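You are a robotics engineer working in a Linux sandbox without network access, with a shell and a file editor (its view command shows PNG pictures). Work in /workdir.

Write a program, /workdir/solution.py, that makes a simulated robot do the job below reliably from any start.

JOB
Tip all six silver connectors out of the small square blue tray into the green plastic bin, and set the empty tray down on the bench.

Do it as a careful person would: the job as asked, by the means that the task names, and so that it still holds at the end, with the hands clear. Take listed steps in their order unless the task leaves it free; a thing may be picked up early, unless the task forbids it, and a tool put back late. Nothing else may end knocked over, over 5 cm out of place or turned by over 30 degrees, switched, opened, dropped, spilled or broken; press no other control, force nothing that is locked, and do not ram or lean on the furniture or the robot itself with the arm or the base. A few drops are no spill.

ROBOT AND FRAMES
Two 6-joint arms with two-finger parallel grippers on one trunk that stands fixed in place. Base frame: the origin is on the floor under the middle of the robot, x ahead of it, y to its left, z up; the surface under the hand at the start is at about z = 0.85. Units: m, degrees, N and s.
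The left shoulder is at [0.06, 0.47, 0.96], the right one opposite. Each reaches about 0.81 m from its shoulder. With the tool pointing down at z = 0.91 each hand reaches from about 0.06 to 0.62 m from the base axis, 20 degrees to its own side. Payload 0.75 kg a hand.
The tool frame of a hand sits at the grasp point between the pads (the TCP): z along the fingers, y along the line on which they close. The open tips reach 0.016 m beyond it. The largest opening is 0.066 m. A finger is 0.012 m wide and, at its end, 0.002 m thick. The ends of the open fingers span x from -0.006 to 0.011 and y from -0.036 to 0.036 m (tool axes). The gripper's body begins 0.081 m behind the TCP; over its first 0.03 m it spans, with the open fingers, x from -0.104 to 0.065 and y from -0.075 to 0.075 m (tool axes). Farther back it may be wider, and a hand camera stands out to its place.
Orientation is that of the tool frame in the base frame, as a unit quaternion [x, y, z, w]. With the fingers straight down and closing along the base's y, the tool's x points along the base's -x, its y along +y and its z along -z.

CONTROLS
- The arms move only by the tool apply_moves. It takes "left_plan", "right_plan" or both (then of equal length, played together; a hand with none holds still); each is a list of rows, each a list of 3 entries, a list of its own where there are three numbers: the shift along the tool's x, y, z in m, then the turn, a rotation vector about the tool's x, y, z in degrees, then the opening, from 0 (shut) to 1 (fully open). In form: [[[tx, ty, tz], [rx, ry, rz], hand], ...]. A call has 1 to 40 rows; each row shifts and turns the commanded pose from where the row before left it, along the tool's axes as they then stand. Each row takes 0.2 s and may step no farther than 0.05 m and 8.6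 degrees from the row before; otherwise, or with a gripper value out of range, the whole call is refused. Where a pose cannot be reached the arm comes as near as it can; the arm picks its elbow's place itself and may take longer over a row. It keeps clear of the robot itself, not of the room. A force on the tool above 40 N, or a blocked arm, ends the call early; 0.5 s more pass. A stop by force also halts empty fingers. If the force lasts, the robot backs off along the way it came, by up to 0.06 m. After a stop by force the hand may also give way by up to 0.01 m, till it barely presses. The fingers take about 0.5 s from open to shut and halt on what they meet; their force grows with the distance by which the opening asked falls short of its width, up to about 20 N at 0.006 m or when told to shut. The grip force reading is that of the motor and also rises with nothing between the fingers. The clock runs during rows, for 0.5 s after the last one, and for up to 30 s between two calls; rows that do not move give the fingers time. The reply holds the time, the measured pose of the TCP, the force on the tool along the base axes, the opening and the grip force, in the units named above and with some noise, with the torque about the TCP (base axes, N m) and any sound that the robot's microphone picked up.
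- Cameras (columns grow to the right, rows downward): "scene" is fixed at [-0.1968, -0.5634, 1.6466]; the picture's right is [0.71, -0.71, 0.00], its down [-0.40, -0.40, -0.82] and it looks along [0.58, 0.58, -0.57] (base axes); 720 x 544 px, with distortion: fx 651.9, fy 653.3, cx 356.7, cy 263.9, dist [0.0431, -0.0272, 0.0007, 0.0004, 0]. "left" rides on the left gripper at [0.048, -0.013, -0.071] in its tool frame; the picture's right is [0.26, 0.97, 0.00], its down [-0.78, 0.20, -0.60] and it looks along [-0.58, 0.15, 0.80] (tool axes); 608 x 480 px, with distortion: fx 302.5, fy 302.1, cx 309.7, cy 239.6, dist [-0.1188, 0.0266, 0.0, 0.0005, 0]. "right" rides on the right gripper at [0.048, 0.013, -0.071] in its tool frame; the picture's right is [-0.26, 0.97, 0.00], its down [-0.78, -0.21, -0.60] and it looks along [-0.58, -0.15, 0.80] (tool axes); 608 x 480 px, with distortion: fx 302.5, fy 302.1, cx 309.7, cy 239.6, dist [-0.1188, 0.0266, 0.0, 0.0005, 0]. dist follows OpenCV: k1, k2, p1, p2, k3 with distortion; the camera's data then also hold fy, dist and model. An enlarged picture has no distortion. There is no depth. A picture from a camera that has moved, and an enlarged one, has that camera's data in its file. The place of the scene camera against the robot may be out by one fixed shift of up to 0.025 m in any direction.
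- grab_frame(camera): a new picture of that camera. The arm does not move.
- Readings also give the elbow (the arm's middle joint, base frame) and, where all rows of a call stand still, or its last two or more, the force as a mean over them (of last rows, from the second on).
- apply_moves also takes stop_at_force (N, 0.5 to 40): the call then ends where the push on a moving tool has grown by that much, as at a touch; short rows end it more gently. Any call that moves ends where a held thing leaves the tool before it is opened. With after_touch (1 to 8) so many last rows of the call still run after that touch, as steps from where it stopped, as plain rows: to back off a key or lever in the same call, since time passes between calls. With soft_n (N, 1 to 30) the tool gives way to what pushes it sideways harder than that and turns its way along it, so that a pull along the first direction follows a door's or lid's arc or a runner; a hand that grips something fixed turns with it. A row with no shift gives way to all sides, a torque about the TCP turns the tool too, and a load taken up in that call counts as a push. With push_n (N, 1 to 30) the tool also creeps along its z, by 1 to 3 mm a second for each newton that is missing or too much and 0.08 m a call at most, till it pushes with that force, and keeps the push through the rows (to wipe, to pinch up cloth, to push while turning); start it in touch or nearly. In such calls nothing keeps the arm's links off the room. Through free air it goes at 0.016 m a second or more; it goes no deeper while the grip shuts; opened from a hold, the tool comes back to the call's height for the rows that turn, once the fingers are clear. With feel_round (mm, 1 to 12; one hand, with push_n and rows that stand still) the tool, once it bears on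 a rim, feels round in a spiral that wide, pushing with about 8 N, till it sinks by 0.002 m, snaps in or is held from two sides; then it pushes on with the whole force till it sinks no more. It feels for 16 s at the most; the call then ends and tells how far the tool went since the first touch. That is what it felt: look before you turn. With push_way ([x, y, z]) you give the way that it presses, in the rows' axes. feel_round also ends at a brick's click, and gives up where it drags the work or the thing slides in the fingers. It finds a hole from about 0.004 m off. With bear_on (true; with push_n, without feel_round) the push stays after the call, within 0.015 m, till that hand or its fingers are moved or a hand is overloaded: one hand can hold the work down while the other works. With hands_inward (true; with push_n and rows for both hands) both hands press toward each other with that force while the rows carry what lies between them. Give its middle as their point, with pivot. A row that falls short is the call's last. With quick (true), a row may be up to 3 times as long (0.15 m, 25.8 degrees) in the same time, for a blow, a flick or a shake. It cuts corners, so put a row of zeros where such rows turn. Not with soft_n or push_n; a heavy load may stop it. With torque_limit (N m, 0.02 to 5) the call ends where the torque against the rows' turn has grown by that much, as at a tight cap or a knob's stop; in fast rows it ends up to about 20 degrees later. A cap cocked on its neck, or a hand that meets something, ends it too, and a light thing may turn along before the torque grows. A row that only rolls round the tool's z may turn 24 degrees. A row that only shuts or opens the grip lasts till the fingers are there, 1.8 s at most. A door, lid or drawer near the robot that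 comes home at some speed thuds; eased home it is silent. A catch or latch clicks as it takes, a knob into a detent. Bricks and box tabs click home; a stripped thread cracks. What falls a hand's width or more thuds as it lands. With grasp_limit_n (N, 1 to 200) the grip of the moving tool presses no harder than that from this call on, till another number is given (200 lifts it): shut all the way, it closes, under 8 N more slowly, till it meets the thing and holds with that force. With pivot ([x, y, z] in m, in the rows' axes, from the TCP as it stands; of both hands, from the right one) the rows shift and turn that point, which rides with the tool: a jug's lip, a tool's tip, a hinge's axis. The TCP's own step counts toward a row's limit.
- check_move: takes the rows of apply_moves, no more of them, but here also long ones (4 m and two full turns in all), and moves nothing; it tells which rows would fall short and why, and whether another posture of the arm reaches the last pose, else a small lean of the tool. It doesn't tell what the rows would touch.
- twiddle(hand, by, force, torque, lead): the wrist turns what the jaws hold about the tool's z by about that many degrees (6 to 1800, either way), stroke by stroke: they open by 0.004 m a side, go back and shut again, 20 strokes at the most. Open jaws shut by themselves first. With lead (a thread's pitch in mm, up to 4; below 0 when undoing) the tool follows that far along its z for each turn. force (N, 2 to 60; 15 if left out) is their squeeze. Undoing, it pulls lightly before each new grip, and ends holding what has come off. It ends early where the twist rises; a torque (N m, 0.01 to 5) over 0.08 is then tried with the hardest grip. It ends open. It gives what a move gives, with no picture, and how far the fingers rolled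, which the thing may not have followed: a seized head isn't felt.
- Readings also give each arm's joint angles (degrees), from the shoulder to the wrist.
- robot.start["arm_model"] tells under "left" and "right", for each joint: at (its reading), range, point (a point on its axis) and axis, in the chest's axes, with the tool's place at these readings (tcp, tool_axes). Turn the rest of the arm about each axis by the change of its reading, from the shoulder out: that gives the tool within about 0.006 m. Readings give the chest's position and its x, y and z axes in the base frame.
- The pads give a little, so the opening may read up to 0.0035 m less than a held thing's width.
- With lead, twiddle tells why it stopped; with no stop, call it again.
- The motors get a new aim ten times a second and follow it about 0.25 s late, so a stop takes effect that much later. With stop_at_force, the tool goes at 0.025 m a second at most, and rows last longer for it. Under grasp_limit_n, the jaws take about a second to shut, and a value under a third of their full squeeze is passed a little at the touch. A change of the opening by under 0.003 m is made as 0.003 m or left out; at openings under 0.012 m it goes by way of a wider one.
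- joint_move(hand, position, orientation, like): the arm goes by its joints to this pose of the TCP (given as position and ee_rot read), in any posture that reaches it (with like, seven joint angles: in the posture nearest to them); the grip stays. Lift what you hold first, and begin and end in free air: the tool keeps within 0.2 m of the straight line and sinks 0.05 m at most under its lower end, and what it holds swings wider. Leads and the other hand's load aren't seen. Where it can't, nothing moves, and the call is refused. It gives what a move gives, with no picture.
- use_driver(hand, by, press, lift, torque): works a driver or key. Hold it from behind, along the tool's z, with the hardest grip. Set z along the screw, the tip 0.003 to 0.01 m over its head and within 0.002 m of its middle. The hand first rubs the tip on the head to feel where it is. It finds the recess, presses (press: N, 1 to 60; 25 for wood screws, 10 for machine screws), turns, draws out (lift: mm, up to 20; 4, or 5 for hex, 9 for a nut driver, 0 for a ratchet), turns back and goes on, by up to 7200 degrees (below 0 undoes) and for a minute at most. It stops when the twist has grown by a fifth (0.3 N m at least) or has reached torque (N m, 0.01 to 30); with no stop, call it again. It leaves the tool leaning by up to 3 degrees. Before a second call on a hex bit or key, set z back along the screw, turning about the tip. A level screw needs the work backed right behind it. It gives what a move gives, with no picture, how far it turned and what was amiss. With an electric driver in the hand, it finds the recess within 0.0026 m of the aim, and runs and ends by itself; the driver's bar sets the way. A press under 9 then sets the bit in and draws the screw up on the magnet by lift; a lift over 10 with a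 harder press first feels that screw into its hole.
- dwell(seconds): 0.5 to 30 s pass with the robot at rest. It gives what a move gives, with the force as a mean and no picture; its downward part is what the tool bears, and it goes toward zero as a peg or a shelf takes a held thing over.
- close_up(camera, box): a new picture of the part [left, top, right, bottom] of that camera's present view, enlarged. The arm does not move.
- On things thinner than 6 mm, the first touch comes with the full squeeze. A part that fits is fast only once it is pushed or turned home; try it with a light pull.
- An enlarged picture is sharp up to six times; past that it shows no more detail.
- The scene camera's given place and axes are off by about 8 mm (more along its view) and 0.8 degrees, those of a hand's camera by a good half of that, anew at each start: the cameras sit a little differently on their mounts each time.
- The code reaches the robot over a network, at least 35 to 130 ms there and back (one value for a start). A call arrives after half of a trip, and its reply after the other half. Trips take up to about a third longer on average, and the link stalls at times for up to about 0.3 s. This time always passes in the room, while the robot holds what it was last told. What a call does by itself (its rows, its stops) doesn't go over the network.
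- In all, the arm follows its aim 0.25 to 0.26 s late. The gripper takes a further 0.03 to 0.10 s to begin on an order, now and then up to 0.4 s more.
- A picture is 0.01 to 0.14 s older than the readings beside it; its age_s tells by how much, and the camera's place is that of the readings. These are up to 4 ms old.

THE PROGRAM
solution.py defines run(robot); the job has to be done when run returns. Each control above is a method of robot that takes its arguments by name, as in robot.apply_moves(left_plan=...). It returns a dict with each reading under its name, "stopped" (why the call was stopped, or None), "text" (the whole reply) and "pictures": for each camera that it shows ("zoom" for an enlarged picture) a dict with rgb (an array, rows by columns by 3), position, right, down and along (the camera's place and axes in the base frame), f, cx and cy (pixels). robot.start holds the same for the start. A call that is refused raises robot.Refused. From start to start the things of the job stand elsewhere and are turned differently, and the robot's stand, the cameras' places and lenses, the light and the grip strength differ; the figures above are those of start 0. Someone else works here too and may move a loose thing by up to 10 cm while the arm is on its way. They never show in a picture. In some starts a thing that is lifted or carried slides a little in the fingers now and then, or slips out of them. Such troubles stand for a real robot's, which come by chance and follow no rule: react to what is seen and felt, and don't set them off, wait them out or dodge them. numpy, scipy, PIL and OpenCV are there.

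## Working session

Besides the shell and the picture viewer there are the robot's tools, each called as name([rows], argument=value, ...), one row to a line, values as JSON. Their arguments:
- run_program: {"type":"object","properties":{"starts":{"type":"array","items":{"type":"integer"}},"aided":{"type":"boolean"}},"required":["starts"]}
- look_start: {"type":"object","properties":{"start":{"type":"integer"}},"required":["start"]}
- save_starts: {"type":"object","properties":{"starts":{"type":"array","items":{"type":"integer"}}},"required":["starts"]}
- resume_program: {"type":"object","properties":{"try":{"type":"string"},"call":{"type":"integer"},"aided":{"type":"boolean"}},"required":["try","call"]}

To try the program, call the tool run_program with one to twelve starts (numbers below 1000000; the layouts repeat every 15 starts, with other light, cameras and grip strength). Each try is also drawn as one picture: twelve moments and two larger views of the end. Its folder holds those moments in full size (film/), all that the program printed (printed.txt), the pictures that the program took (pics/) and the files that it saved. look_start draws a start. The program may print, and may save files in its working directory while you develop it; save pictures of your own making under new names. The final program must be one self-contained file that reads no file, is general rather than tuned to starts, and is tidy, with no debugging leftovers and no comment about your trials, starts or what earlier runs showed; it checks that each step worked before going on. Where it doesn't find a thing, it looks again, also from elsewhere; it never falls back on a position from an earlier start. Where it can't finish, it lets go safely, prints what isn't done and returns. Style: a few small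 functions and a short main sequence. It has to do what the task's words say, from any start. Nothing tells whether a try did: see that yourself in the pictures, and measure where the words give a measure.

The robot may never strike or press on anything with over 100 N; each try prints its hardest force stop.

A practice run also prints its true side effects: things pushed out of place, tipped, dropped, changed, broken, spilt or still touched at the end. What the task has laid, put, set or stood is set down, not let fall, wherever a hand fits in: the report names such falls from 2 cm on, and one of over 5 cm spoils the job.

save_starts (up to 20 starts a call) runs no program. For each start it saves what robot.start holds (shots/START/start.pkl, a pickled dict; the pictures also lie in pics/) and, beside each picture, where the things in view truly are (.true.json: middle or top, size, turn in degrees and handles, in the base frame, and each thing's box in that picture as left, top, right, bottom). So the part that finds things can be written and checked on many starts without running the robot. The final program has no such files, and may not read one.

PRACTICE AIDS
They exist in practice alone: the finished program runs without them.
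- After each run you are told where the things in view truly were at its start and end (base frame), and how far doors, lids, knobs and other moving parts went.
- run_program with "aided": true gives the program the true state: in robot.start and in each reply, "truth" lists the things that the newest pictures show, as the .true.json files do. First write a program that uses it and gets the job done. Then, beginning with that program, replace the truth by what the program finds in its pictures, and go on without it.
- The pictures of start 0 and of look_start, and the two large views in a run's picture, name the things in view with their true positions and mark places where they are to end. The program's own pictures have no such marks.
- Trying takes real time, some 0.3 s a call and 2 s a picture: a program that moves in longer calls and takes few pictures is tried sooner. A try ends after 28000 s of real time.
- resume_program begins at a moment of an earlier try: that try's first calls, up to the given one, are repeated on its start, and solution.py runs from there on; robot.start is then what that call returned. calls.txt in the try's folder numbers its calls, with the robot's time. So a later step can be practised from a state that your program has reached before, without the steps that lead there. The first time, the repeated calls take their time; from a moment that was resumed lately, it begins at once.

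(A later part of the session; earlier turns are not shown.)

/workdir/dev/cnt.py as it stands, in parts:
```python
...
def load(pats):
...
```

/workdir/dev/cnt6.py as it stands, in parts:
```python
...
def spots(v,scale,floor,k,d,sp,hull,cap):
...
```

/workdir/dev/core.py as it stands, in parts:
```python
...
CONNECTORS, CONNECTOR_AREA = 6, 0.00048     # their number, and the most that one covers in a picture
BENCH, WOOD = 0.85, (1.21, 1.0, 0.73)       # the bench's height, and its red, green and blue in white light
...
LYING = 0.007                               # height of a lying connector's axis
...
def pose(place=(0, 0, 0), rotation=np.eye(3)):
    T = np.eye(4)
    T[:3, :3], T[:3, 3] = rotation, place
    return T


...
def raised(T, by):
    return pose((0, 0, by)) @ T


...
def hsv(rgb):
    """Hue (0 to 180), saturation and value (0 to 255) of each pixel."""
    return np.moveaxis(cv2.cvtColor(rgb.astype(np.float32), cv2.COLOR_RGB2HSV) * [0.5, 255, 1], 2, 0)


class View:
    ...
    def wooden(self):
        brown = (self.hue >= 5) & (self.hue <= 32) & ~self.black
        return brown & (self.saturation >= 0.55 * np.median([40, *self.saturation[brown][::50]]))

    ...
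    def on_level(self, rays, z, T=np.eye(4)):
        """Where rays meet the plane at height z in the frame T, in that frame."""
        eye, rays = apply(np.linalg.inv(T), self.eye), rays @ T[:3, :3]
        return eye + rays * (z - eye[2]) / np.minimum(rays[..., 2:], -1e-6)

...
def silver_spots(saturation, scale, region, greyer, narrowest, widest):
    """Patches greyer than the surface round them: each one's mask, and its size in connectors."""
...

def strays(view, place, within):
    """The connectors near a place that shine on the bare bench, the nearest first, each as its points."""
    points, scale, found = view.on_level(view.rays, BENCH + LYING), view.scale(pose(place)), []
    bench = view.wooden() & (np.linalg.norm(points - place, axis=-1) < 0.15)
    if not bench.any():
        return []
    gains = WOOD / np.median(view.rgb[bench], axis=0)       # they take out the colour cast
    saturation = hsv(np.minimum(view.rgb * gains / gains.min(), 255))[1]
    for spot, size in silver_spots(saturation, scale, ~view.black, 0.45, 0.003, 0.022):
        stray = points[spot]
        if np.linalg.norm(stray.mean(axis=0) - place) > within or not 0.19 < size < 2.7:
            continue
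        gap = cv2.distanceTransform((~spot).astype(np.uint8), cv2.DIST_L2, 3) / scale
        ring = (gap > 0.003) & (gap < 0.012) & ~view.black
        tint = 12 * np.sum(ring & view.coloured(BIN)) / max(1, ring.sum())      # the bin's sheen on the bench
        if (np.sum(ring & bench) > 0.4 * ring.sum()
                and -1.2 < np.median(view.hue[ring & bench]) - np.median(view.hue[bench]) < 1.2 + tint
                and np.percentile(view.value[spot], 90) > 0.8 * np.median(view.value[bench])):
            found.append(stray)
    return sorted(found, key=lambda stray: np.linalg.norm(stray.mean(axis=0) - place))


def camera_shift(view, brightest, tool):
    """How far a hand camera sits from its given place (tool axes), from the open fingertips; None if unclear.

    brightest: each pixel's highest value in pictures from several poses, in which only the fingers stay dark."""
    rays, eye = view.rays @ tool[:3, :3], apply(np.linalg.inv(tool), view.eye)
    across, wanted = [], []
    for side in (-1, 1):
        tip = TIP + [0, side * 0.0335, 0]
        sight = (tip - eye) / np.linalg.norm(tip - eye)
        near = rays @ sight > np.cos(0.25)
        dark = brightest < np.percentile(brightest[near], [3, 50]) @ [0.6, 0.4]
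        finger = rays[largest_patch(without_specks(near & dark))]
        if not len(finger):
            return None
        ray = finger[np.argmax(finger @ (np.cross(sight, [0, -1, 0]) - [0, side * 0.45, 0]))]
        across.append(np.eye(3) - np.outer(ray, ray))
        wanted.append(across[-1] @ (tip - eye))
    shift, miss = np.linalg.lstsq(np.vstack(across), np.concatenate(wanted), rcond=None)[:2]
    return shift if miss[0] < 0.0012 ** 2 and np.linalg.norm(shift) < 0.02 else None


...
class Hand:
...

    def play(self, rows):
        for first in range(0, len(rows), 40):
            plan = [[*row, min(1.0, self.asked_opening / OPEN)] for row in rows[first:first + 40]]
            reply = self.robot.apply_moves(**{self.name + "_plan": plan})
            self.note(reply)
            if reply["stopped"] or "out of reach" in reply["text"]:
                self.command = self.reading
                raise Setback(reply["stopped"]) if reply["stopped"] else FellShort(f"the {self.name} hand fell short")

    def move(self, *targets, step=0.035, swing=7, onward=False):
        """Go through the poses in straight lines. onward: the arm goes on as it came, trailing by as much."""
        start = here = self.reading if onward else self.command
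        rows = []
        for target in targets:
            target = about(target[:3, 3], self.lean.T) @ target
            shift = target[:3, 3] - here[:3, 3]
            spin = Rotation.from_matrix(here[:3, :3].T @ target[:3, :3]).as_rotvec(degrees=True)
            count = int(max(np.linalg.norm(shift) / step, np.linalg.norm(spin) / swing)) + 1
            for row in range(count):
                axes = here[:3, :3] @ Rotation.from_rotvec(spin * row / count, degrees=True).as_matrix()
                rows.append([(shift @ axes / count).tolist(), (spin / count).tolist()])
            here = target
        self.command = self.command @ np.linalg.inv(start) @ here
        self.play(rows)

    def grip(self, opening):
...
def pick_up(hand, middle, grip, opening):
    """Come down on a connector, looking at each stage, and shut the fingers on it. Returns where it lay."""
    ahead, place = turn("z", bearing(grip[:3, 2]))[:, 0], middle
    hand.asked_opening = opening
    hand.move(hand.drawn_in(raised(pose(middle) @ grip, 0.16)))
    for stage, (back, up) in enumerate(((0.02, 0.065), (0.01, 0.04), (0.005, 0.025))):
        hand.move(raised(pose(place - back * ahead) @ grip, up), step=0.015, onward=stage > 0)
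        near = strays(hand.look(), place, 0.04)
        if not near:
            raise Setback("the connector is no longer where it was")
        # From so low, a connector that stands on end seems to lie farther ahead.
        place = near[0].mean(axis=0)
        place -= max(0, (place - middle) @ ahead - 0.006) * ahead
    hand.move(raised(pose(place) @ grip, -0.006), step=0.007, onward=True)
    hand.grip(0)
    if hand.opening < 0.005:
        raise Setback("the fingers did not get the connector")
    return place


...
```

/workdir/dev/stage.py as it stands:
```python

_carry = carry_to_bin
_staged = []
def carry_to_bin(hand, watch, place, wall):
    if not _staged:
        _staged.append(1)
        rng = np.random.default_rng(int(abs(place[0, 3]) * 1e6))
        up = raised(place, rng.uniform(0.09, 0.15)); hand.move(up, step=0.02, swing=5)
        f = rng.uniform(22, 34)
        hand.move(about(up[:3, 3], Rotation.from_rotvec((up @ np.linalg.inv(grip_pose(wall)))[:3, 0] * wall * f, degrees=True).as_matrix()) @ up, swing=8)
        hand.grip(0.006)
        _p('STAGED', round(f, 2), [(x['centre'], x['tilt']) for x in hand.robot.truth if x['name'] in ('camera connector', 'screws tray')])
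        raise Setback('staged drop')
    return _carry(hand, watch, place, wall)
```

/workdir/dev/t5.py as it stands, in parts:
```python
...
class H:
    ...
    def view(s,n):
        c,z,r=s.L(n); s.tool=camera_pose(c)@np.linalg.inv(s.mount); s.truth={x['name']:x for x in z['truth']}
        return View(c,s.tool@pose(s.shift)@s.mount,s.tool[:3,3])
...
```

View /tmp/m.png

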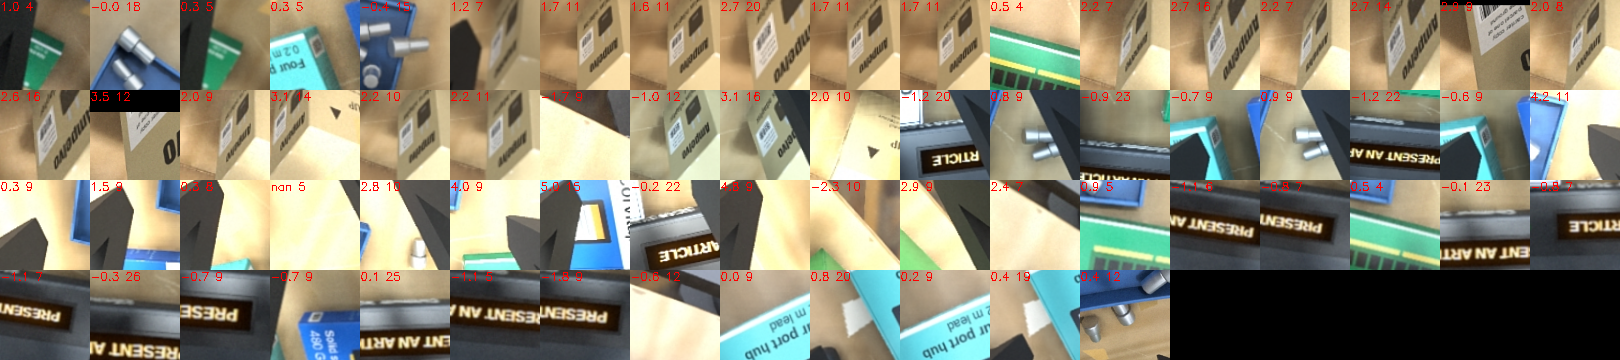

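```bash
cd /workdir && cat > /tmp/a.py <<'E'
import pickle,numpy as np,cv2,itertools
R=pickle.load(open('/tmp/spots.pkl','rb'))
R=[r for r in R if r['size']>0.19]
A={k:np.array([r[k] for r in R]) for k in R[0] if k not in('crop','m')}
T=A['true']; dhu=np.nan_to_num(A['dhu'])
def sc(ok): return int((ok&T).sum()),int((ok&~T).sum())
print('all',T.sum(),(~T).sum())
print('old',sc((A['size']<2.7)&(A['bench']>.4)&(A['dh']>-1.2)&(A['dh']<1.2+12*A['green'])&(A['v']>.8)))
res=[]
for b,h0,k,v,con,lo,hi,sat in itertools.product((.4,.45),(0.8,1.2,9),(0,3,5,8),(.8,),(0,.03,.06),(0,7),(18,21,99),(.36,9)):
    ok=(A['size']<6)&(A['bench']>b)&(dhu<h0+k*(1-A['bench']))&(A['v']>v)&(A['con']>con)&(A['thick']>lo)&(A['thick']<hi)&(A['sat']<sat)
    res.append((sc(ok),b,h0,k,v,con,lo,hi,sat))
res.sort(key=lambda r:-(r[0][0]-2*r[0][1]))
for r in res[:12]: print(r)
print()
for r in [r for r in res if (r[5]==0)+(r[6]==0)+(r[7]==99)+(r[8]==9)>=2][:10]: print(r)
print()
for r in [r for r in res if (r[5]==0)+(r[6]==0)+(r[7]==99)+(r[8]==9)>=3][:6]: print(r)
E
python /tmp/a.py
```

```text
all 779 334
old (688, 29)
((749, 10), 0.45, 1.2, 5, 0.8, 0, 0, 99, 0.36)
((744, 8), 0.45, 1.2, 5, 0.8, 0, 0, 18, 0.36)
((748, 10), 0.45, 1.2, 5, 0.8, 0, 0, 21, 0.36)
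((748, 10), 0.45, 1.2, 5, 0.8, 0, 7, 99, 0.36)
((743, 8), 0.45, 1.2, 5, 0.8, 0, 7, 18, 0.36)
((747, 10), 0.45, 1.2, 5, 0.8, 0, 7, 21, 0.36)
((744, 10), 0.45, 1.2, 5, 0.8, 0.03, 0, 99, 0.36)
((745, 11), 0.4, 1.2, 5, 0.8, 0, 7, 18, 0.36)
((741, 9), 0.45, 1.2, 3, 0.8, 0, 0, 99, 0.36)
((739, 8), 0.45, 1.2, 5, 0.8, 0.03, 0, 18, 0.36)
((743, 10), 0.45, 1.2, 5, 0.8, 0.03, 0, 21, 0.36)
((743, 10), 0.45, 1.2, 5, 0.8, 0.03, 7, 99, 0.36)

((749, 10), 0.45, 1.2, 5, 0.8, 0, 0, 99, 0.36)
((744, 8), 0.45, 1.2, 5, 0.8, 0, 0, 18, 0.36)
((748, 10), 0.45, 1.2, 5, 0.8, 0, 0, 21, 0.36)
((748, 10), 0.45, 1.2, 5, 0.8, 0, 7, 99, 0.36)
((744, 10), 0.45, 1.2, 5, 0.8, 0.03, 0, 99, 0.36)
((741, 9), 0.45, 1.2, 3, 0.8, 0, 0, 99, 0.36)
((750, 14), 0.4, 1.2, 5, 0.8, 0, 7, 99, 0.36)
((736, 7), 0.45, 1.2, 3, 0.8, 0, 0, 18, 0.36)
((740, 9), 0.45, 1.2, 3, 0.8, 0, 0, 21, 0.36)
((740, 9), 0.45, 1.2, 3, 0.8, 0, 7, 99, 0.36)

((749, 10), 0.45, 1.2, 5, 0.8, 0, 0, 99, 0.36)
((741, 9), 0.45, 1.2, 3, 0.8, 0, 0, 99, 0.36)
((750, 14), 0.45, 1.2, 8, 0.8, 0, 0, 99, 0.36)
((741, 10), 0.45, 0.8, 5, 0.8, 0, 0, 99, 0.36)
((747, 13), 0.45, 0.8, 8, 0.8, 0, 0, 99, 0.36)
((734, 9), 0.45, 0.8, 3, 0.8, 0, 0, 99, 0.36)
```

```bash
cd /workdir && python - <<'E'
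s=open('dev/core.py').read()
def rep(a,b):
    global s
    assert s.count(a)==1,(a,s.count(a)); s=s.replace(a,b)
i=s.index('def strays('); j=s.index('def camera_shift(')
s=s[:i]+'''def limbs(points):
    """Split the points of connectors that touch, from the outermost end inward."""
    while len(points):
        end = points[np.linalg.norm(points - points.mean(axis=0), axis=1).argmax()]
        near = np.linalg.norm(points - end, axis=1) < 0.024
        yield points[near]
        points = points[~near]


def lies_on_bench(view, saturation, spot, bench, scale):
    """Whether a spot is bright and grey with the bench all round it, unlike the label on a brown carton."""
    gap = cv2.distanceTransform((~spot).astype(np.uint8), cv2.DIST_L2, 3) / scale
    ring = (gap > 0.003) & (gap < 0.012) & ~view.black
    share, no_glare = np.sum(ring & bench) / max(1, ring.sum()), bench & (view.value < 250)
    if share < 0.43 or not (ring & no_glare).any():
        return False
    tint = np.median(view.hue[ring & no_glare]) - np.median(view.hue[no_glare])     # other things tint the bench
    return (tint < 1.2 + 5 * (1 - share) and np.median(saturation[spot]) < 0.36 * np.median(saturation[ring & bench])
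            and np.percentile(view.value[spot], 90) > 0.8 * np.median(view.value[bench]))


def strays(view, place, within):
    """The connectors near a place that shine on the bare bench, the nearest first, each as its points."""
    def distance(stray):
        return np.linalg.norm(stray.mean(axis=0) - place)

    points, scale, found = view.on_level(view.rays, BENCH + LYING), view.scale(pose(place)), []
    bench = view.wooden() & (np.linalg.norm(points - place, axis=-1) < 0.15)
    if not bench.any():
        return []
    gains = WOOD / np.median(view.rgb[bench], axis=0)       # they take out the colour cast
    saturation = hsv(np.minimum(view.rgb * gains / gains.min(), 255))[1]
    for spot, size in silver_spots(saturation, scale, ~view.black, 0.45, 0.003, 0.03):
        if 0.19 < size < 8 and distance(points[spot]) < 0.15 and lies_on_bench(view, saturation, spot, bench, scale):
            parts = [points[spot]] if size < 1.2 else limbs(points[spot])
            found += [part for part in parts if len(part) > 0.17 * CONNECTOR_AREA * scale ** 2]
    return sorted((stray for stray in found if distance(stray) < within), key=distance)


'''+s[j:]
rep('''    def play(self, rows):''','''    def play(self, rows, **options):''')
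rep('''apply_moves(**{self.name + "_plan": plan})''','''apply_moves(**{self.name + "_plan": plan}, **options)''')
rep('''swing=7, onward=False):''','''swing=7, onward=False, **options):''')
rep('''        self.play(rows)
''','''        self.play(rows, **options)
''')
rep('''    hand.move(raised(pose(place) @ grip, -0.006), step=0.007, onward=True)
''','''    with suppress(Setback):     # it ends where the fingertips touch the bench
        hand.move(raised(pose(place) @ grip, -0.006), step=0.007, onward=True, stop_at_force=8)
''')
open('dev/core.py','w').write(s)
s=open('dev/stage.py').read()
s=s.replace("f = rng.uniform(22, 34)","f = rng.uniform(15, 28)").replace("rng.uniform(0.09, 0.15)","rng.uniform(0.07, 0.13)")
open('dev/stage.py','w').write(s)
E
awk 'length>120{print FILENAME": "FNR}' dev/core.py; python dev/st3.py core_024 | cut -c1-300; python dev/st3.py core; cat dev/core.py dev/debug.py dev/stage.py > solution.py
```

```text
807 {'true': 454, 'false': 25, 'miss': 122}
false 012_start30/p034[ 0.486 -0.107]; 013_start6/p059[ 0.285 -0.189]; 013_start9/p042[ 0.535 -0.087]; 017_start49/p025[ 0.524 -0.222]; 018_start43/p124[ 0.637 -0.018]; 019_start62/p031[ 0.512 -0.23 ]; 022_start72/p083[ 0.572 -0.032]; 024_start85/p107[0.566 0.009]; 026_start72/p029[ 0.721 -0.162]; 0
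miss 020_start62/p040[ 0.505 -0.244]; 020_start62/p059[ 0.505 -0.244]; 020_start62/p059[ 0.358 -0.205]; 020_start62/p080[ 0.358 -0.205]; 020_start62/p080[ 0.365 -0.267]; 020_start62/p143[ 0.365 -0.267]; 024_start72/p068[0.347 0.096]; 024_start72/p087[0.347 0.096]; 024_start72/p098[0.347 0.096]; 024_
807 {'true': 624, 'false': 43, 'miss': 38}
false 013_start6/p059[ 0.284 -0.189]; 017_start49/p025[ 0.524 -0.222]; 022_start72/p083[ 0.572 -0.032]; 023_start72/p133[ 0.568 -0.03 ]; 026_start72/p259[ 0.479 -0.53 ]; 026_start90/p311[ 0.576 -0.327]; 026_start90/p311[ 0.569 -0.305]; 026_start90/p311[ 0.582 -0.316]; 026_start90/p311[ 0.579 -0.292]; 026_start90/p311[ 0.567 -0.281]; 026_start90/p311[ 0.575 -0.267]; 026_start90/p311[ 0.564 -0.257]; 026_start90/p311[ 0.574 -0.244]; 026_start90/p311[ 0.563 -0.234]; 026_start90/p311[ 0.571 -0.221]; 026_start90/p311[ 0.561 -0.209]; 026_start90/p437[ 0.577 -0.208]; 026_start90/p437[ 0.581 -0.233]; 026_start90/p437[ 0.57 -0.22]; 026_start90/p437[ 0.573 -0.242]; 026_start90/p437[ 0.574 -0.259]; 026_start90/p437[ 0.577 -0.283]; 026_start90/p447[ 0.569 -0.31 ]; 026_start90/p447[ 0.582 -0.321]; 026_start90/p447[ 0.58  -0.298]; 026_start90/p447[ 0.568 -0.287]; 026_start90/p447[ 0.576 -0.273]; 026_start90/p447[ 0.565 -0.261]; 026_start90/p447[ 0.574 -0.249]; 026_start90/p447[ 0.563 -0.238]; 026_start90/p447[ 0.571 -0.225]; 026_start90/p447[ 0.561 -0.214]; 026_start91/p347[ 0.464 -0.551]; 026_start91/p347[ 0.464 -0.575]; 026_start91/p347[ 0.464 -0.528]; 026_start91/p347[ 0.464 -0.505]; 026_start91/p347[ 0.464 -0.482]; 026_start91/p349[ 0.502 -0.599]; 026_start91/p349[ 0.464 -0.528]; 026_start91/p349[ 0.464 -0.552]; 026_start91/p349[ 0.464 -0.505]; 026_start91/p349[ 0.465 -0.575]; 026_start91/p349[ 0.464 -0.482]
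miss 020_start62/p040[ 0.505 -0.244]; 020_start62/p059[ 0.505 -0.244]; 026_start80/p027[ 0.389 -0.256]; 026_start80/p027[ 0.429 -0.23 ]; 026_start80/p041[ 0.389 -0.255]; 026_start80/p041[ 0.378 -0.236]; 026_start80/p041[ 0.429 -0.23 ]; 026_start80/p055[ 0.389 -0.255]; 026_start80/p055[ 0.378 -0.236]; 026_start80/p055[ 0.429 -0.23 ]; 026_start80/p069[ 0.389 -0.255]; 026_start80/p069[ 0.378 -0.236]; 026_start80/p069[ 0.42  -0.232]; 026_start80/p083[ 0.388 -0.255]; 026_start80/p083[ 0.377 -0.237]; 026_start80/p083[ 0.408 -0.234]; 026_start80/p097[ 0.364 -0.26 ]; 026_start80/p097[ 0.358 -0.239]; 026_start80/p097[ 0.381 -0.239]; 026_start80/p111[ 0.364 -0.261]; 026_start80/p111[ 0.358 -0.241]; 026_start80/p111[ 0.381 -0.24 ]; 026_start80/p125[ 0.363 -0.265]; 026_start80/p125[ 0.356 -0.245]; 026_start80/p125[ 0.379 -0.242]; 026_start80/p139[ 0.365 -0.278]; 026_start80/p139[ 0.356 -0.259]; 026_start80/p139[ 0.38  -0.256]; 026_start80/p153[ 0.363 -0.279]; 026_start80/p153[ 0.345 -0.262]; 026_start80/p153[ 0.366 -0.259]; 026_start80/p167[ 0.35  -0.282]; 026_start80/p167[ 0.331 -0.266]; 026_start80/p167[ 0.353 -0.263]; 026_start80/p181[ 0.337 -0.286]; 026_start80/p181[ 0.317 -0.269]; 026_start80/p181[ 0.339 -0.266]; 026_start85/p089[ 0.395 -0.239]
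```

```bash
cd /workdir && cat > /tmp/a.py <<'E'
import pickle,numpy as np,cv2,itertools
R=pickle.load(open('/tmp/spots.pkl','rb'))
R=[r for r in R if r['size']>0.19]
A={k:np.array([r[k] for r in R]) for k in R[0] if k not in('crop','m')}
T=A['true']; dhu=np.nan_to_num(A['dhu'])
ok=(A['bench']>.43)&(dhu<1.2+5*(1-A['bench']))&(A['v']>.8)&(A['sat']<.36)
for t in (T,~T):
    m=ok&t&((A['size']>1.2)|~T)
    print(sorted((round(float(s),1),round(float(b),2)) for s,b in zip(A['size'][m],A['bench'][m])))
print([(r['f'],r['m'][:2].round(2).tolist()) for r,o in zip(R,ok&~T) if o])
E
python /tmp/a.py
```

```text
[(1.3, 0.79), (1.3, 0.8), (1.3, 0.81), (1.3, 1.0), (1.3, 1.0), (1.4, 0.79), (1.4, 0.8), (1.4, 0.81), (1.4, 0.93), (1.4, 1.0), (1.5, 0.8), (1.5, 0.97), (1.5, 1.0), (1.5, 1.0), (1.6, 1.0), (1.6, 1.0), (1.7, 0.79), (1.7, 0.96), (1.8, 0.74), (1.8, 0.74), (1.8, 1.0), (1.9, 0.76), (2.0, 0.79), (2.0, 0.94), (2.1, 0.99), (2.1, 0.99), (2.1, 1.0), (2.2, 0.91), (2.3, 1.0), (2.3, 1.0), (2.4, 0.83), (2.4, 0.98), (2.4, 0.98), (2.4, 0.99), (2.4, 0.99), (2.4, 0.99), (2.4, 1.0), (2.5, 0.91), (2.5, 0.98), (2.6, 0.99), (3.1, 0.89), (3.1, 0.99), (3.3, 0.72), (3.4, 0.99), (3.4, 1.0), (3.4, 1.0), (3.8, 0.98), (3.8, 0.98), (3.9, 0.98), (3.9, 0.99), (4.0, 0.97), (4.0, 0.98), (4.1, 0.98), (4.4, 0.97), (4.8, 0.96), (5.0, 0.83), (5.1, 0.85)]
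[(0.3, 0.43), (0.3, 0.55), (0.3, 0.56), (0.4, 0.49), (0.4, 0.68), (0.6, 0.49), (0.9, 0.49), (0.9, 0.64), (1.1, 0.59), (2.1, 0.58), (2.2, 0.58), (6.1, 0.73), (6.6, 0.82), (6.7, 0.82), (13.2, 0.53), (30.1, 0.54)]
[('013_start6/p059', [0.28, -0.19]), ('017_start49/p025', [0.52, -0.22]), ('022_start72/p083', [0.57, -0.03]), ('023_start72/p133', [0.57, -0.03]), ('026_start72/p099', [0.39, -0.25]), ('026_start72/p149', [0.56, -0.3]), ('026_start72/p231', [0.39, -0.25]), ('026_start72/p247', [0.58, -0.27]), ('026_start72/p259', [0.48, -0.53]), ('026_start90/p311', [0.57, -0.26]), ('026_start90/p437', [0.58, -0.25]), ('026_start90/p447', [0.57, -0.26]), ('026_start91/p347', [0.46, -0.52]), ('026_start91/p349', [0.46, -0.52]), ('026_start91/p349', [0.5, -0.6]), ('026_start93/p111', [0.42, -0.08])]
```

```bash
cd /workdir && python - <<'E'
s=open('dev/core.py').read()
def rep(a,b):
    global s
    assert s.count(a)==1,(a,s.count(a)); s=s.replace(a,b)
rep('''def lies_on_bench(view, saturation, spot, bench, scale):''','''def lies_on_bench(view, saturation, spot, bench, scale, least_share):''')
rep('''    if share < 0.43 or not''','''    if share < least_share or not''')
rep('''        if 0.19 < size < 8 and distance(points[spot]) < 0.15 and lies_on_bench(view, saturation, spot, bench, scale):
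            parts = [points[spot]] if size < 1.2 else limbs(points[spot])
''','''        single = size < 1.2
        if (0.19 < size < 5.6 and distance(points[spot]) < 0.15
                and lies_on_bench(view, saturation, spot, bench, scale, 0.43 if single else 0.65)):
            parts = [points[spot]] if single else limbs(points[spot])
''')
open('dev/core.py','w').write(s)
E
awk 'length>120{print FILENAME": "FNR}' dev/core.py; python dev/st3.py core | cut -c1-700; cat dev/core.py dev/debug.py dev/stage.py > solution.py
```

```text
807 {'true': 624, 'false': 6, 'miss': 38}
false 013_start6/p059[ 0.284 -0.189]; 017_start49/p025[ 0.524 -0.222]; 022_start72/p083[ 0.572 -0.032]; 023_start72/p133[ 0.568 -0.03 ]; 026_start72/p259[ 0.479 -0.53 ]; 026_start91/p349[ 0.502 -0.599]
miss 020_start62/p040[ 0.505 -0.244]; 020_start62/p059[ 0.505 -0.244]; 026_start80/p027[ 0.389 -0.256]; 026_start80/p027[ 0.429 -0.23 ]; 026_start80/p041[ 0.389 -0.255]; 026_start80/p041[ 0.378 -0.236]; 026_start80/p041[ 0.429 -0.23 ]; 026_start80/p055[ 0.389 -0.255]; 026_start80/p055[ 0.378 -0.236]; 026_start80/p055[ 0.429 -0.23 ]; 026_start80/p069[ 0.389 -0.255]; 026_start80/p069[ 0.378 -0.236]; 026_start80/p069[ 0.42  -0.232]; 026_start80/p083[ 0.388 -0.255]; 026_start80/p083[ 0.377 -0.237]; 026_start80/p083[ 0.408 -0.234]; 026_start80/p097[ 0.364 -0.26 ]; 026_start80/p097[ 0.358 -0.239]; 026_start80/p097[ 0.381 -0.239]; 026_start80/p111[ 0.364 -0.261]; 026_start80/p111[ 0.358 -0.241]; 02
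```

run_program(starts=[85,72,80,90,91,94], aided=true)

```text
start 85: the program ran to its end; ended at 171 s after 117 calls; force stops 0; side effects: none; picture: runs/027_start85/film.png
truly, at the start (base frame, m): screws tray middle [0.4, -0.15, 0.858], turned -180.0 degrees; returns bin middle [0.387, 0.109, 0.905], turned 90.0 degrees; camera connector middle [0.425, -0.128, 0.867], turned -180.0 degrees; camera connector middle [0.4, -0.128, 0.867], turned -180.0 degrees; camera connector middle [0.375, -0.128, 0.867], turned -180.0 degrees; camera connector middle [0.425, -0.172, 0.867], turned -180.0 degrees; camera connector middle [0.4, -0.172, 0.867], turned -180.0 degrees; camera connector middle [0.375, -0.172, 0.867], turned -180.0 degrees; charger box middle [0.565, 0.395, 0.91], turned -86.0 degrees; solid state drive box middle [0.557, -0.455, 0.861], turned 0.0 degrees; mouse box middle [0.57, 0.545, 0.875], turned 0.0 degrees; hub box middle [0.565, -0.615, 0.865], turned -90.0 degrees; battery box middle [0.565, 0.285, 0.877], turned -96.0 degrees; scan station power switch middle [0.643, -0.465, 0.892], turned to 50.0 degrees (shut 0.0, open 50.0)
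truly, at the end (base frame, m): screws tray middle [0.411, -0.183, 0.858], turned -176.0 degrees; returns bin middle [0.386, 0.11, 0.905], turned 90.0 degrees; camera connector middle [0.36, 0.132, 0.86], turned -148.0 degrees; camera connector middle [0.343, 0.152, 0.86], turned -78.0 degrees; camera connector middle [0.387, 0.077, 0.86], turned 22.0 degrees; camera connector middle [0.347, 0.181, 0.86], turned -98.0 degrees; camera connector middle [0.391, 0.176, 0.867], turned -142.0 degrees; camera connector middle [0.337, 0.055, 0.86], turned -35.0 degrees; charger box middle [0.565, 0.395, 0.91], turned -86.0 degrees; solid state drive box middle [0.557, -0.455, 0.861], turned 0.0 degrees; mouse box middle [0.57, 0.545, 0.875], turned 0.0 degrees; hub box middle [0.565, -0.615, 0.865], turned -90.0 degrees; battery box middle [0.565, 0.285, 0.877], turned -96.0 degrees; scan station power switch middle [0.643, -0.465, 0.892], turned to 50.0 degrees (shut 0.0, open 50.0)
truly, parts that move: scan station power switch turns from 0 (shut) to 50 (open) degrees: 50 at the start, 50 to 50 on the way, 50 at the end; parcel scale power switch turns from 0 (shut) to 50 (open) degrees: 50 at the start, 50 to 50 on the way, 50 at the end; order carton first long flap turns from 0 (shut) to 105 (open) degrees: 100.6 at the start, 100.6 to 100.6 on the way, 100.6 at the end; order carton second end flap turns from 0 (shut) to 105 (open) degrees: 109.5 at the start, 109.5 to 109.5 on the way, 109.5 at the end; parcel scale tare key slides from 0 (shut) to 4 (open) mm: -0 at the start, -0 to -0 on the way, -0 at the end; order carton first end flap turns from 0 (shut) to 105 (open) degrees: 109.6 at the start, 109.6 to 109.6 on the way, 109.6 at the end
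Trying again: stopped in row 7 (right hand): the held thing left the tool; the commanded pose is now the measured one
Done

start 72: the program ran to its end; ended at 88 s after 55 calls; force stops 0; side effects: none; picture: runs/027_start72/film.png
truly, at the start (base frame, m): screws tray middle [0.35, -0.1, 0.858], turned -180.0 degrees; returns bin middle [0.289, 0.197, 0.905], turned 12.0 degrees; camera connector middle [0.375, -0.078, 0.867], turned -180.0 degrees; camera connector middle [0.35, -0.078, 0.867], turned -180.0 degrees; camera connector middle [0.325, -0.078, 0.867], turned -180.0 degrees; camera connector middle [0.375, -0.122, 0.867], turned -180.0 degrees; camera connector middle [0.35, -0.122, 0.867], turned -180.0 degrees; camera connector middle [0.325, -0.122, 0.867], turned -180.0 degrees; solid state drive box middle [0.507, -0.405, 0.861], turned 0.0 degrees; hub box middle [0.515, -0.565, 0.865], turned -90.0 degrees; scan station power switch middle [0.593, -0.415, 0.892], turned to 50.0 degrees (shut 0.0, open 50.0); memory stick box middle [0.508, 0.225, 0.858], turned 0.0 degrees; battery box middle [0.515, 0.335, 0.877], turned -96.0 degrees; adapter box middle [0.515, 0.025, 0.899], turned 0.0 degrees; stock terminal 0 key middle [0.631, -0.559, 0.883], slid to -0.0 (shut 0.0, open 0.004); stock terminal 1 key middle [0.655, -0.53, 0.892], slid to -0.0 (shut 0.0, open 0.004)
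truly, at the end (base frame, m): screws tray middle [0.349, -0.1, 0.858], turned -179.0 degrees; returns bin middle [0.29, 0.197, 0.905], turned 12.0 degrees; camera connector middle [0.303, 0.226, 0.86], turned 56.0 degrees; camera connector middle [0.354, 0.131, 0.867], turned 54.0 degrees; camera connector middle [0.359, 0.18, 0.86], turned -166.0 degrees; camera connector middle [0.265, 0.217, 0.86], turned 173.0 degrees; camera connector middle [0.25, 0.133, 0.86], turned -138.0 degrees; camera connector middle [0.296, 0.124, 0.86], turned -134.0 degrees; solid state drive box middle [0.507, -0.405, 0.861], turned 0.0 degrees; hub box middle [0.515, -0.565, 0.865], turned -90.0 degrees; scan station power switch middle [0.593, -0.415, 0.892], turned to 50.0 degrees (shut 0.0, open 50.0); memory stick box middle [0.508, 0.225, 0.858], turned 0.0 degrees; battery box middle [0.515, 0.335, 0.877], turned -96.0 degrees; stock terminal 0 key middle [0.631, -0.559, 0.883], slid to -0.0 (shut 0.0, open 0.004); adapter box middle [0.515, 0.025, 0.899], turned 0.0 degrees; stock terminal 1 key middle [0.655, -0.53, 0.892], slid to -0.0 (shut 0.0, open 0.004)
truly, parts that move: scan station power switch turns from 0 (shut) to 50 (open) degrees: 50 at the start, 50 to 50 on the way, 50 at the end; stock terminal 0 key slides from 0 (shut) to 4 (open) mm: -0 at the start, -0 to -0 on the way, -0 at the end; stock terminal 1 key slides from 0 (shut) to 4 (open) mm: -0 at the start, -0 to -0 on the way, -0 at the end; order carton first long flap turns from 0 (shut) to 105 (open) degrees: 100.6 at the start, 100.6 to 100.6 on the way, 100.6 at the end; order carton second end flap turns from 0 (shut) to 105 (open) degrees: 109.5 at the start, 109.5 to 109.5 on the way, 109.5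 at the end; parcel scale power switch turns from 0 (shut) to 50 (open) degrees: 50 at the start, 50 to 50 on the way, 50 at the end; parcel scale tare key slides from 0 (shut) to 4 (open) mm: -0 at the start, -0 to -0 on the way, -0 at the end; order carton first end flap turns from 0 (shut) to 105 (open) degrees: 109.6 at the start, 109.6 to 109.6 on the way, 109.6 at the end
Trying again: stopped in row 5 (right hand): the held thing left the tool; the commanded pose is now the measured one
Done

start 80: the program ran to its end; ended at 90 s after 57 calls; force stops 0; side effects: none; picture: runs/027_start80/film.png
truly, at the start (base frame, m): screws tray middle [0.4, -0.1, 0.858], turned -180.0 degrees; returns bin middle [0.362, 0.12, 0.905], turned 7.0 degrees; camera connector middle [0.425, -0.078, 0.867], turned -180.0 degrees; camera connector middle [0.4, -0.078, 0.867], turned -180.0 degrees; camera connector middle [0.375, -0.078, 0.867], turned -180.0 degrees; camera connector middle [0.425, -0.122, 0.867], turned -180.0 degrees; camera connector middle [0.4, -0.122, 0.867], turned -180.0 degrees; camera connector middle [0.375, -0.122, 0.867], turned -180.0 degrees; charger box middle [0.565, 0.445, 0.91], turned -86.0 degrees; solid state drive box middle [0.557, -0.405, 0.861], turned 0.0 degrees; hub box middle [0.565, -0.565, 0.865], turned -90.0 degrees; battery box middle [0.565, 0.335, 0.877], turned -96.0 degrees; mouse box middle [0.57, 0.595, 0.875], turned 0.0 degrees; scan station power switch middle [0.643, -0.415, 0.892], turned to 50.0 degrees (shut 0.0, open 50.0)
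truly, at the end (base frame, m): screws tray middle [0.408, -0.11, 0.858], turned 179.0 degrees; returns bin middle [0.362, 0.12, 0.905], turned 8.0 degrees; camera connector middle [0.394, 0.078, 0.86], turned -94.0 degrees; camera connector middle [0.378, 0.202, 0.86], turned -139.0 degrees; camera connector middle [0.298, 0.039, 0.86], turned 180.0 degrees; camera connector middle [0.302, 0.097, 0.86], turned -3.0 degrees; camera connector middle [0.354, 0.036, 0.86], turned 23.0 degrees; camera connector middle [0.334, 0.052, 0.86], turned 150.0 degrees; charger box middle [0.565, 0.445, 0.91], turned -86.0 degrees; solid state drive box middle [0.557, -0.405, 0.861], turned 0.0 degrees; battery box middle [0.565, 0.335, 0.877], turned -96.0 degrees; hub box middle [0.565, -0.565, 0.865], turned -90.0 degrees; mouse box middle [0.57, 0.595, 0.875], turned 0.0 degrees; scan station power switch middle [0.643, -0.415, 0.892], turned to 50.0 degrees (shut 0.0, open 50.0)
truly, parts that move: scan station power switch turns from 0 (shut) to 50 (open) degrees: 50 at the start, 50 to 50 on the way, 50 at the end; order carton first long flap turns from 0 (shut) to 105 (open) degrees: 100.6 at the start, 100.6 to 100.6 on the way, 100.6 at the end; order carton second end flap turns from 0 (shut) to 105 (open) degrees: 109.5 at the start, 109.5 to 109.5 on the way, 109.5 at the end; stock terminal 1 key slides from 0 (shut) to 4 (open) mm: -0 at the start, -0 to -0 on the way, -0 at the end; parcel scale power switch turns from 0 (shut) to 50 (open) degrees: 50 at the start, 50 to 50 on the way, 50 at the end; parcel scale tare key slides from 0 (shut) to 4 (open) mm: -0 at the start, -0 to -0 on the way, -0 at the end; order carton first end flap turns from 0 (shut) to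 105 (open) degrees: 109.6 at the start, 109.6 to 109.6 on the way, 109.6 at the end
Trying again: staged drop
Done

start 90: the program ran to its end; ended at 91 s after 57 calls; force stops 0; side effects: none; picture: runs/027_start90/film.png
truly, at the start (base frame, m): screws tray middle [0.35, -0.1, 0.858], turned -180.0 degrees; returns bin middle [0.295, 0.132, 0.905], turned -40.0 degrees; camera connector middle [0.375, -0.078, 0.867], turned -180.0 degrees; camera connector middle [0.35, -0.078, 0.867], turned -180.0 degrees; camera connector middle [0.325, -0.078, 0.867], turned -180.0 degrees; camera connector middle [0.375, -0.122, 0.867], turned -180.0 degrees; camera connector middle [0.35, -0.122, 0.867], turned -180.0 degrees; camera connector middle [0.325, -0.122, 0.867], turned -180.0 degrees; charger box middle [0.515, 0.445, 0.91], turned -86.0 degrees; solid state drive box middle [0.507, -0.405, 0.861], turned 0.0 degrees; hub box middle [0.515, -0.565, 0.865], turned -90.0 degrees; mouse box middle [0.52, 0.595, 0.875], turned 0.0 degrees; scan station power switch middle [0.593, -0.415, 0.892], turned to 50.0 degrees (shut 0.0, open 50.0); label printer power switch middle [0.636, 0.497, 0.901], turned to 50.0 degrees (shut 0.0, open 50.0); stock terminal 0 key middle [0.631, -0.559, 0.883], slid to -0.0 (shut 0.0, open 0.004); memory stick box middle [0.508, 0.225, 0.858], turned 0.0 degrees
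truly, at the end (base frame, m): screws tray middle [0.357, -0.106, 0.858], turned 180.0 degrees; returns bin middle [0.294, 0.132, 0.905], turned -41.0 degrees; camera connector middle [0.281, 0.19, 0.86], turned -133.0 degrees; camera connector middle [0.225, 0.149, 0.86], turned 175.0 degrees; camera connector middle [0.266, 0.134, 0.86], turned -126.0 degrees; camera connector middle [0.225, 0.124, 0.86], turned 130.0 degrees; camera connector middle [0.243, 0.118, 0.86], turned 128.0 degrees; camera connector middle [0.246, 0.062, 0.867], turned 140.0 degrees; charger box middle [0.515, 0.445, 0.91], turned -86.0 degrees; solid state drive box middle [0.507, -0.405, 0.861], turned 0.0 degrees; hub box middle [0.515, -0.565, 0.865], turned -90.0 degrees; mouse box middle [0.52, 0.595, 0.875], turned 0.0 degrees; scan station power switch middle [0.593, -0.415, 0.892], turned to 50.0 degrees (shut 0.0, open 50.0); stock terminal 0 key middle [0.631, -0.559, 0.883], slid to -0.0 (shut 0.0, open 0.004); memory stick box middle [0.508, 0.225, 0.858], turned 0.0 degrees; parcel scale tare key middle [0.593, 0.27, 0.887], slid to -0.0 (shut 0.0, open 0.004)
truly, parts that move: scan station power switch turns from 0 (shut) to 50 (open) degrees: 50 at the start, 50 to 50 on the way, 50 at the end; label printer power switch turns from 0 (shut) to 50 (open) degrees: 50 at the start, 50 to 50 on the way, 50 at the end; stock terminal 0 key slides from 0 (shut) to 4 (open) mm: -0 at the start, -0 to -0 on the way, -0 at the end; stock terminal 1 key slides from 0 (shut) to 4 (open) mm: -0 at the start, -0 to -0 on the way, -0 at the end; order carton first long flap turns from 0 (shut) to 105 (open) degrees: 100.6 at the start, 100.6 to 100.6 on the way, 100.6 at the end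; order carton second end flap turns from 0 (shut) to 105 (open) degrees: 109.5 at the start, 109.5 to 109.5 on the way, 109.5 at the end; order carton first end flap turns from 0 (shut) to 105 (open) degrees: 109.6 at the start, 109.6 to 109.6 on the way, 109.6 at the end; parcel scale tare key slides from 0 (shut) to 4 (open) mm: -0 at the start, -0 to -0 on the way, -0 at the end
Trying again: staged drop
Done

start 91: the program ran to its end; ended at 89 s after 57 calls; force stops 0; side effects: none; picture: runs/027_start91/film.png
truly, at the start (base frame, m): screws tray middle [0.35, -0.05, 0.858], turned -180.0 degrees; returns bin middle [0.293, 0.222, 0.905], turned 144.0 degrees; camera connector middle [0.375, -0.028, 0.867], turned -180.0 degrees; camera connector middle [0.35, -0.028, 0.867], turned -180.0 degrees; camera connector middle [0.325, -0.028, 0.867], turned -180.0 degrees; camera connector middle [0.375, -0.072, 0.867], turned -180.0 degrees; camera connector middle [0.35, -0.072, 0.867], turned -180.0 degrees; camera connector middle [0.325, -0.072, 0.867], turned -180.0 degrees; hub box middle [0.515, -0.515, 0.865], turned -90.0 degrees; solid state drive box middle [0.507, -0.355, 0.861], turned 0.0 degrees; scan station power switch middle [0.593, -0.365, 0.892], turned to 50.0 degrees (shut 0.0, open 50.0); stock terminal 0 key middle [0.631, -0.509, 0.883], slid to -0.0 (shut 0.0, open 0.004); adapter box middle [0.515, 0.075, 0.899], turned 0.0 degrees; memory stick box middle [0.508, 0.275, 0.858], turned 0.0 degrees; hand scanner scan key middle [0.592, -0.654, 0.883], slid to -0.0 (shut 0.0, open 0.004); stock terminal 1 key middle [0.655, -0.48, 0.892], slid to -0.0 (shut 0.0, open 0.004)
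truly, at the end (base frame, m): screws tray middle [0.353, -0.062, 0.858], turned -180.0 degrees; returns bin middle [0.291, 0.222, 0.905], turned 144.0 degrees; camera connector middle [0.399, 0.245, 0.867], turned 54.0 degrees; camera connector middle [0.294, 0.185, 0.86], turned 67.0 degrees; camera connector middle [0.363, 0.224, 0.86], turned -76.0 degrees; camera connector middle [0.3, 0.12, 0.86], turned -17.0 degrees; camera connector middle [0.281, 0.133, 0.86], turned -145.0 degrees; camera connector middle [0.275, 0.178, 0.86], turned -101.0 degrees; hub box middle [0.515, -0.515, 0.865], turned -90.0 degrees; solid state drive box middle [0.507, -0.355, 0.861], turned 0.0 degrees; scan station power switch middle [0.593, -0.365, 0.892], turned to 50.0 degrees (shut 0.0, open 50.0); stock terminal 0 key middle [0.631, -0.509, 0.883], slid to -0.0 (shut 0.0, open 0.004); adapter box middle [0.515, 0.075, 0.899], turned 0.0 degrees; memory stick box middle [0.508, 0.275, 0.858], turned 0.0 degrees; hand scanner scan key middle [0.592, -0.654, 0.883], slid to -0.0 (shut 0.0, open 0.004); stock terminal 1 key middle [0.655, -0.48, 0.892], slid to -0.0 (shut 0.0, open 0.004)
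truly, parts that move: scan station power switch turns from 0 (shut) to 50 (open) degrees: 50 at the start, 50 to 50 on the way, 50 at the end; stock terminal 0 key slides from 0 (shut) to 4 (open) mm: -0 at the start, -0 to -0 on the way, -0 at the end; hand scanner scan key slides from 0 (shut) to 4 (open) mm: -0 at the start, -0 to -0 on the way, -0 at the end; stock terminal 1 key slides from 0 (shut) to 4 (open) mm: -0 at the start, -0 to -0 on the way, -0 at the end; stock terminal 2 key slides from 0 (shut) to 4 (open) mm: -0 at the start, -0 to -0 on the way, -0 at the end; stock terminal 3 key slides from 0 (shut) to 4 (open) mm: -0 at the start, -0 to -0 on the way, -0 at the end; order carton first long flap turns from 0 (shut) to 105 (open) degrees: 100.6 at the start, 100.6 to 100.6 on the way, 100.6 at the end; order carton second end flap turns from 0 (shut) to 105 (open) degrees: 109.5 at the start, 109.5 to 109.5 on the way, 109.5 at the end
Trying again: staged drop
Done

start 94: the program ran to its end; ended at 91 s after 57 calls; force stops 0; side effects: none; picture: runs/027_start94/film.png
truly, at the start (base frame, m): screws tray middle [0.55, -0.25, 0.858], turned 180.0 degrees; returns bin middle [0.483, 0.092, 0.905], turned 89.0 degrees; camera connector middle [0.575, -0.228, 0.867], turned 180.0 degrees; camera connector middle [0.55, -0.228, 0.867], turned 180.0 degrees; camera connector middle [0.525, -0.228, 0.867], turned 180.0 degrees; camera connector middle [0.575, -0.272, 0.867], turned 180.0 degrees; camera connector middle [0.55, -0.272, 0.867], turned 180.0 degrees; camera connector middle [0.525, -0.272, 0.867], turned 180.0 degrees
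truly, at the end (base frame, m): screws tray middle [0.552, -0.259, 0.858], turned 179.0 degrees; returns bin middle [0.483, 0.092, 0.905], turned 89.0 degrees; camera connector middle [0.401, 0.101, 0.86], turned 109.0 degrees; camera connector middle [0.55, 0.124, 0.867], turned -169.0 degrees; camera connector middle [0.547, 0.068, 0.86], turned 132.0 degrees; camera connector middle [0.411, 0.064, 0.86], turned -136.0 degrees; camera connector middle [0.404, 0.029, 0.86], turned -108.0 degrees; camera connector middle [0.444, 0.026, 0.86], turned -44.0 degrees
truly, parts that move: order carton first long flap turns from 0 (shut) to 105 (open) degrees: 100.6 at the start, 100.6 to 100.6 on the way, 100.6 at the end; order carton second end flap turns from 0 (shut) to 105 (open) degrees: 109.5 at the start, 109.5 to 109.5 on the way, 109.5 at the end; parcel scale power switch turns from 0 (shut) to 50 (open) degrees: 50 at the start, 50 to 50 on the way, 50 at the end; parcel scale tare key slides from 0 (shut) to 4 (open) mm: -0 at the start, -0 to -0 on the way, -0 at the end; order carton first end flap turns from 0 (shut) to 105 (open) degrees: 109.6 at the start, 109.6 to 109.6 on the way, 109.6 at the end
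Trying again: staged drop
Done
```

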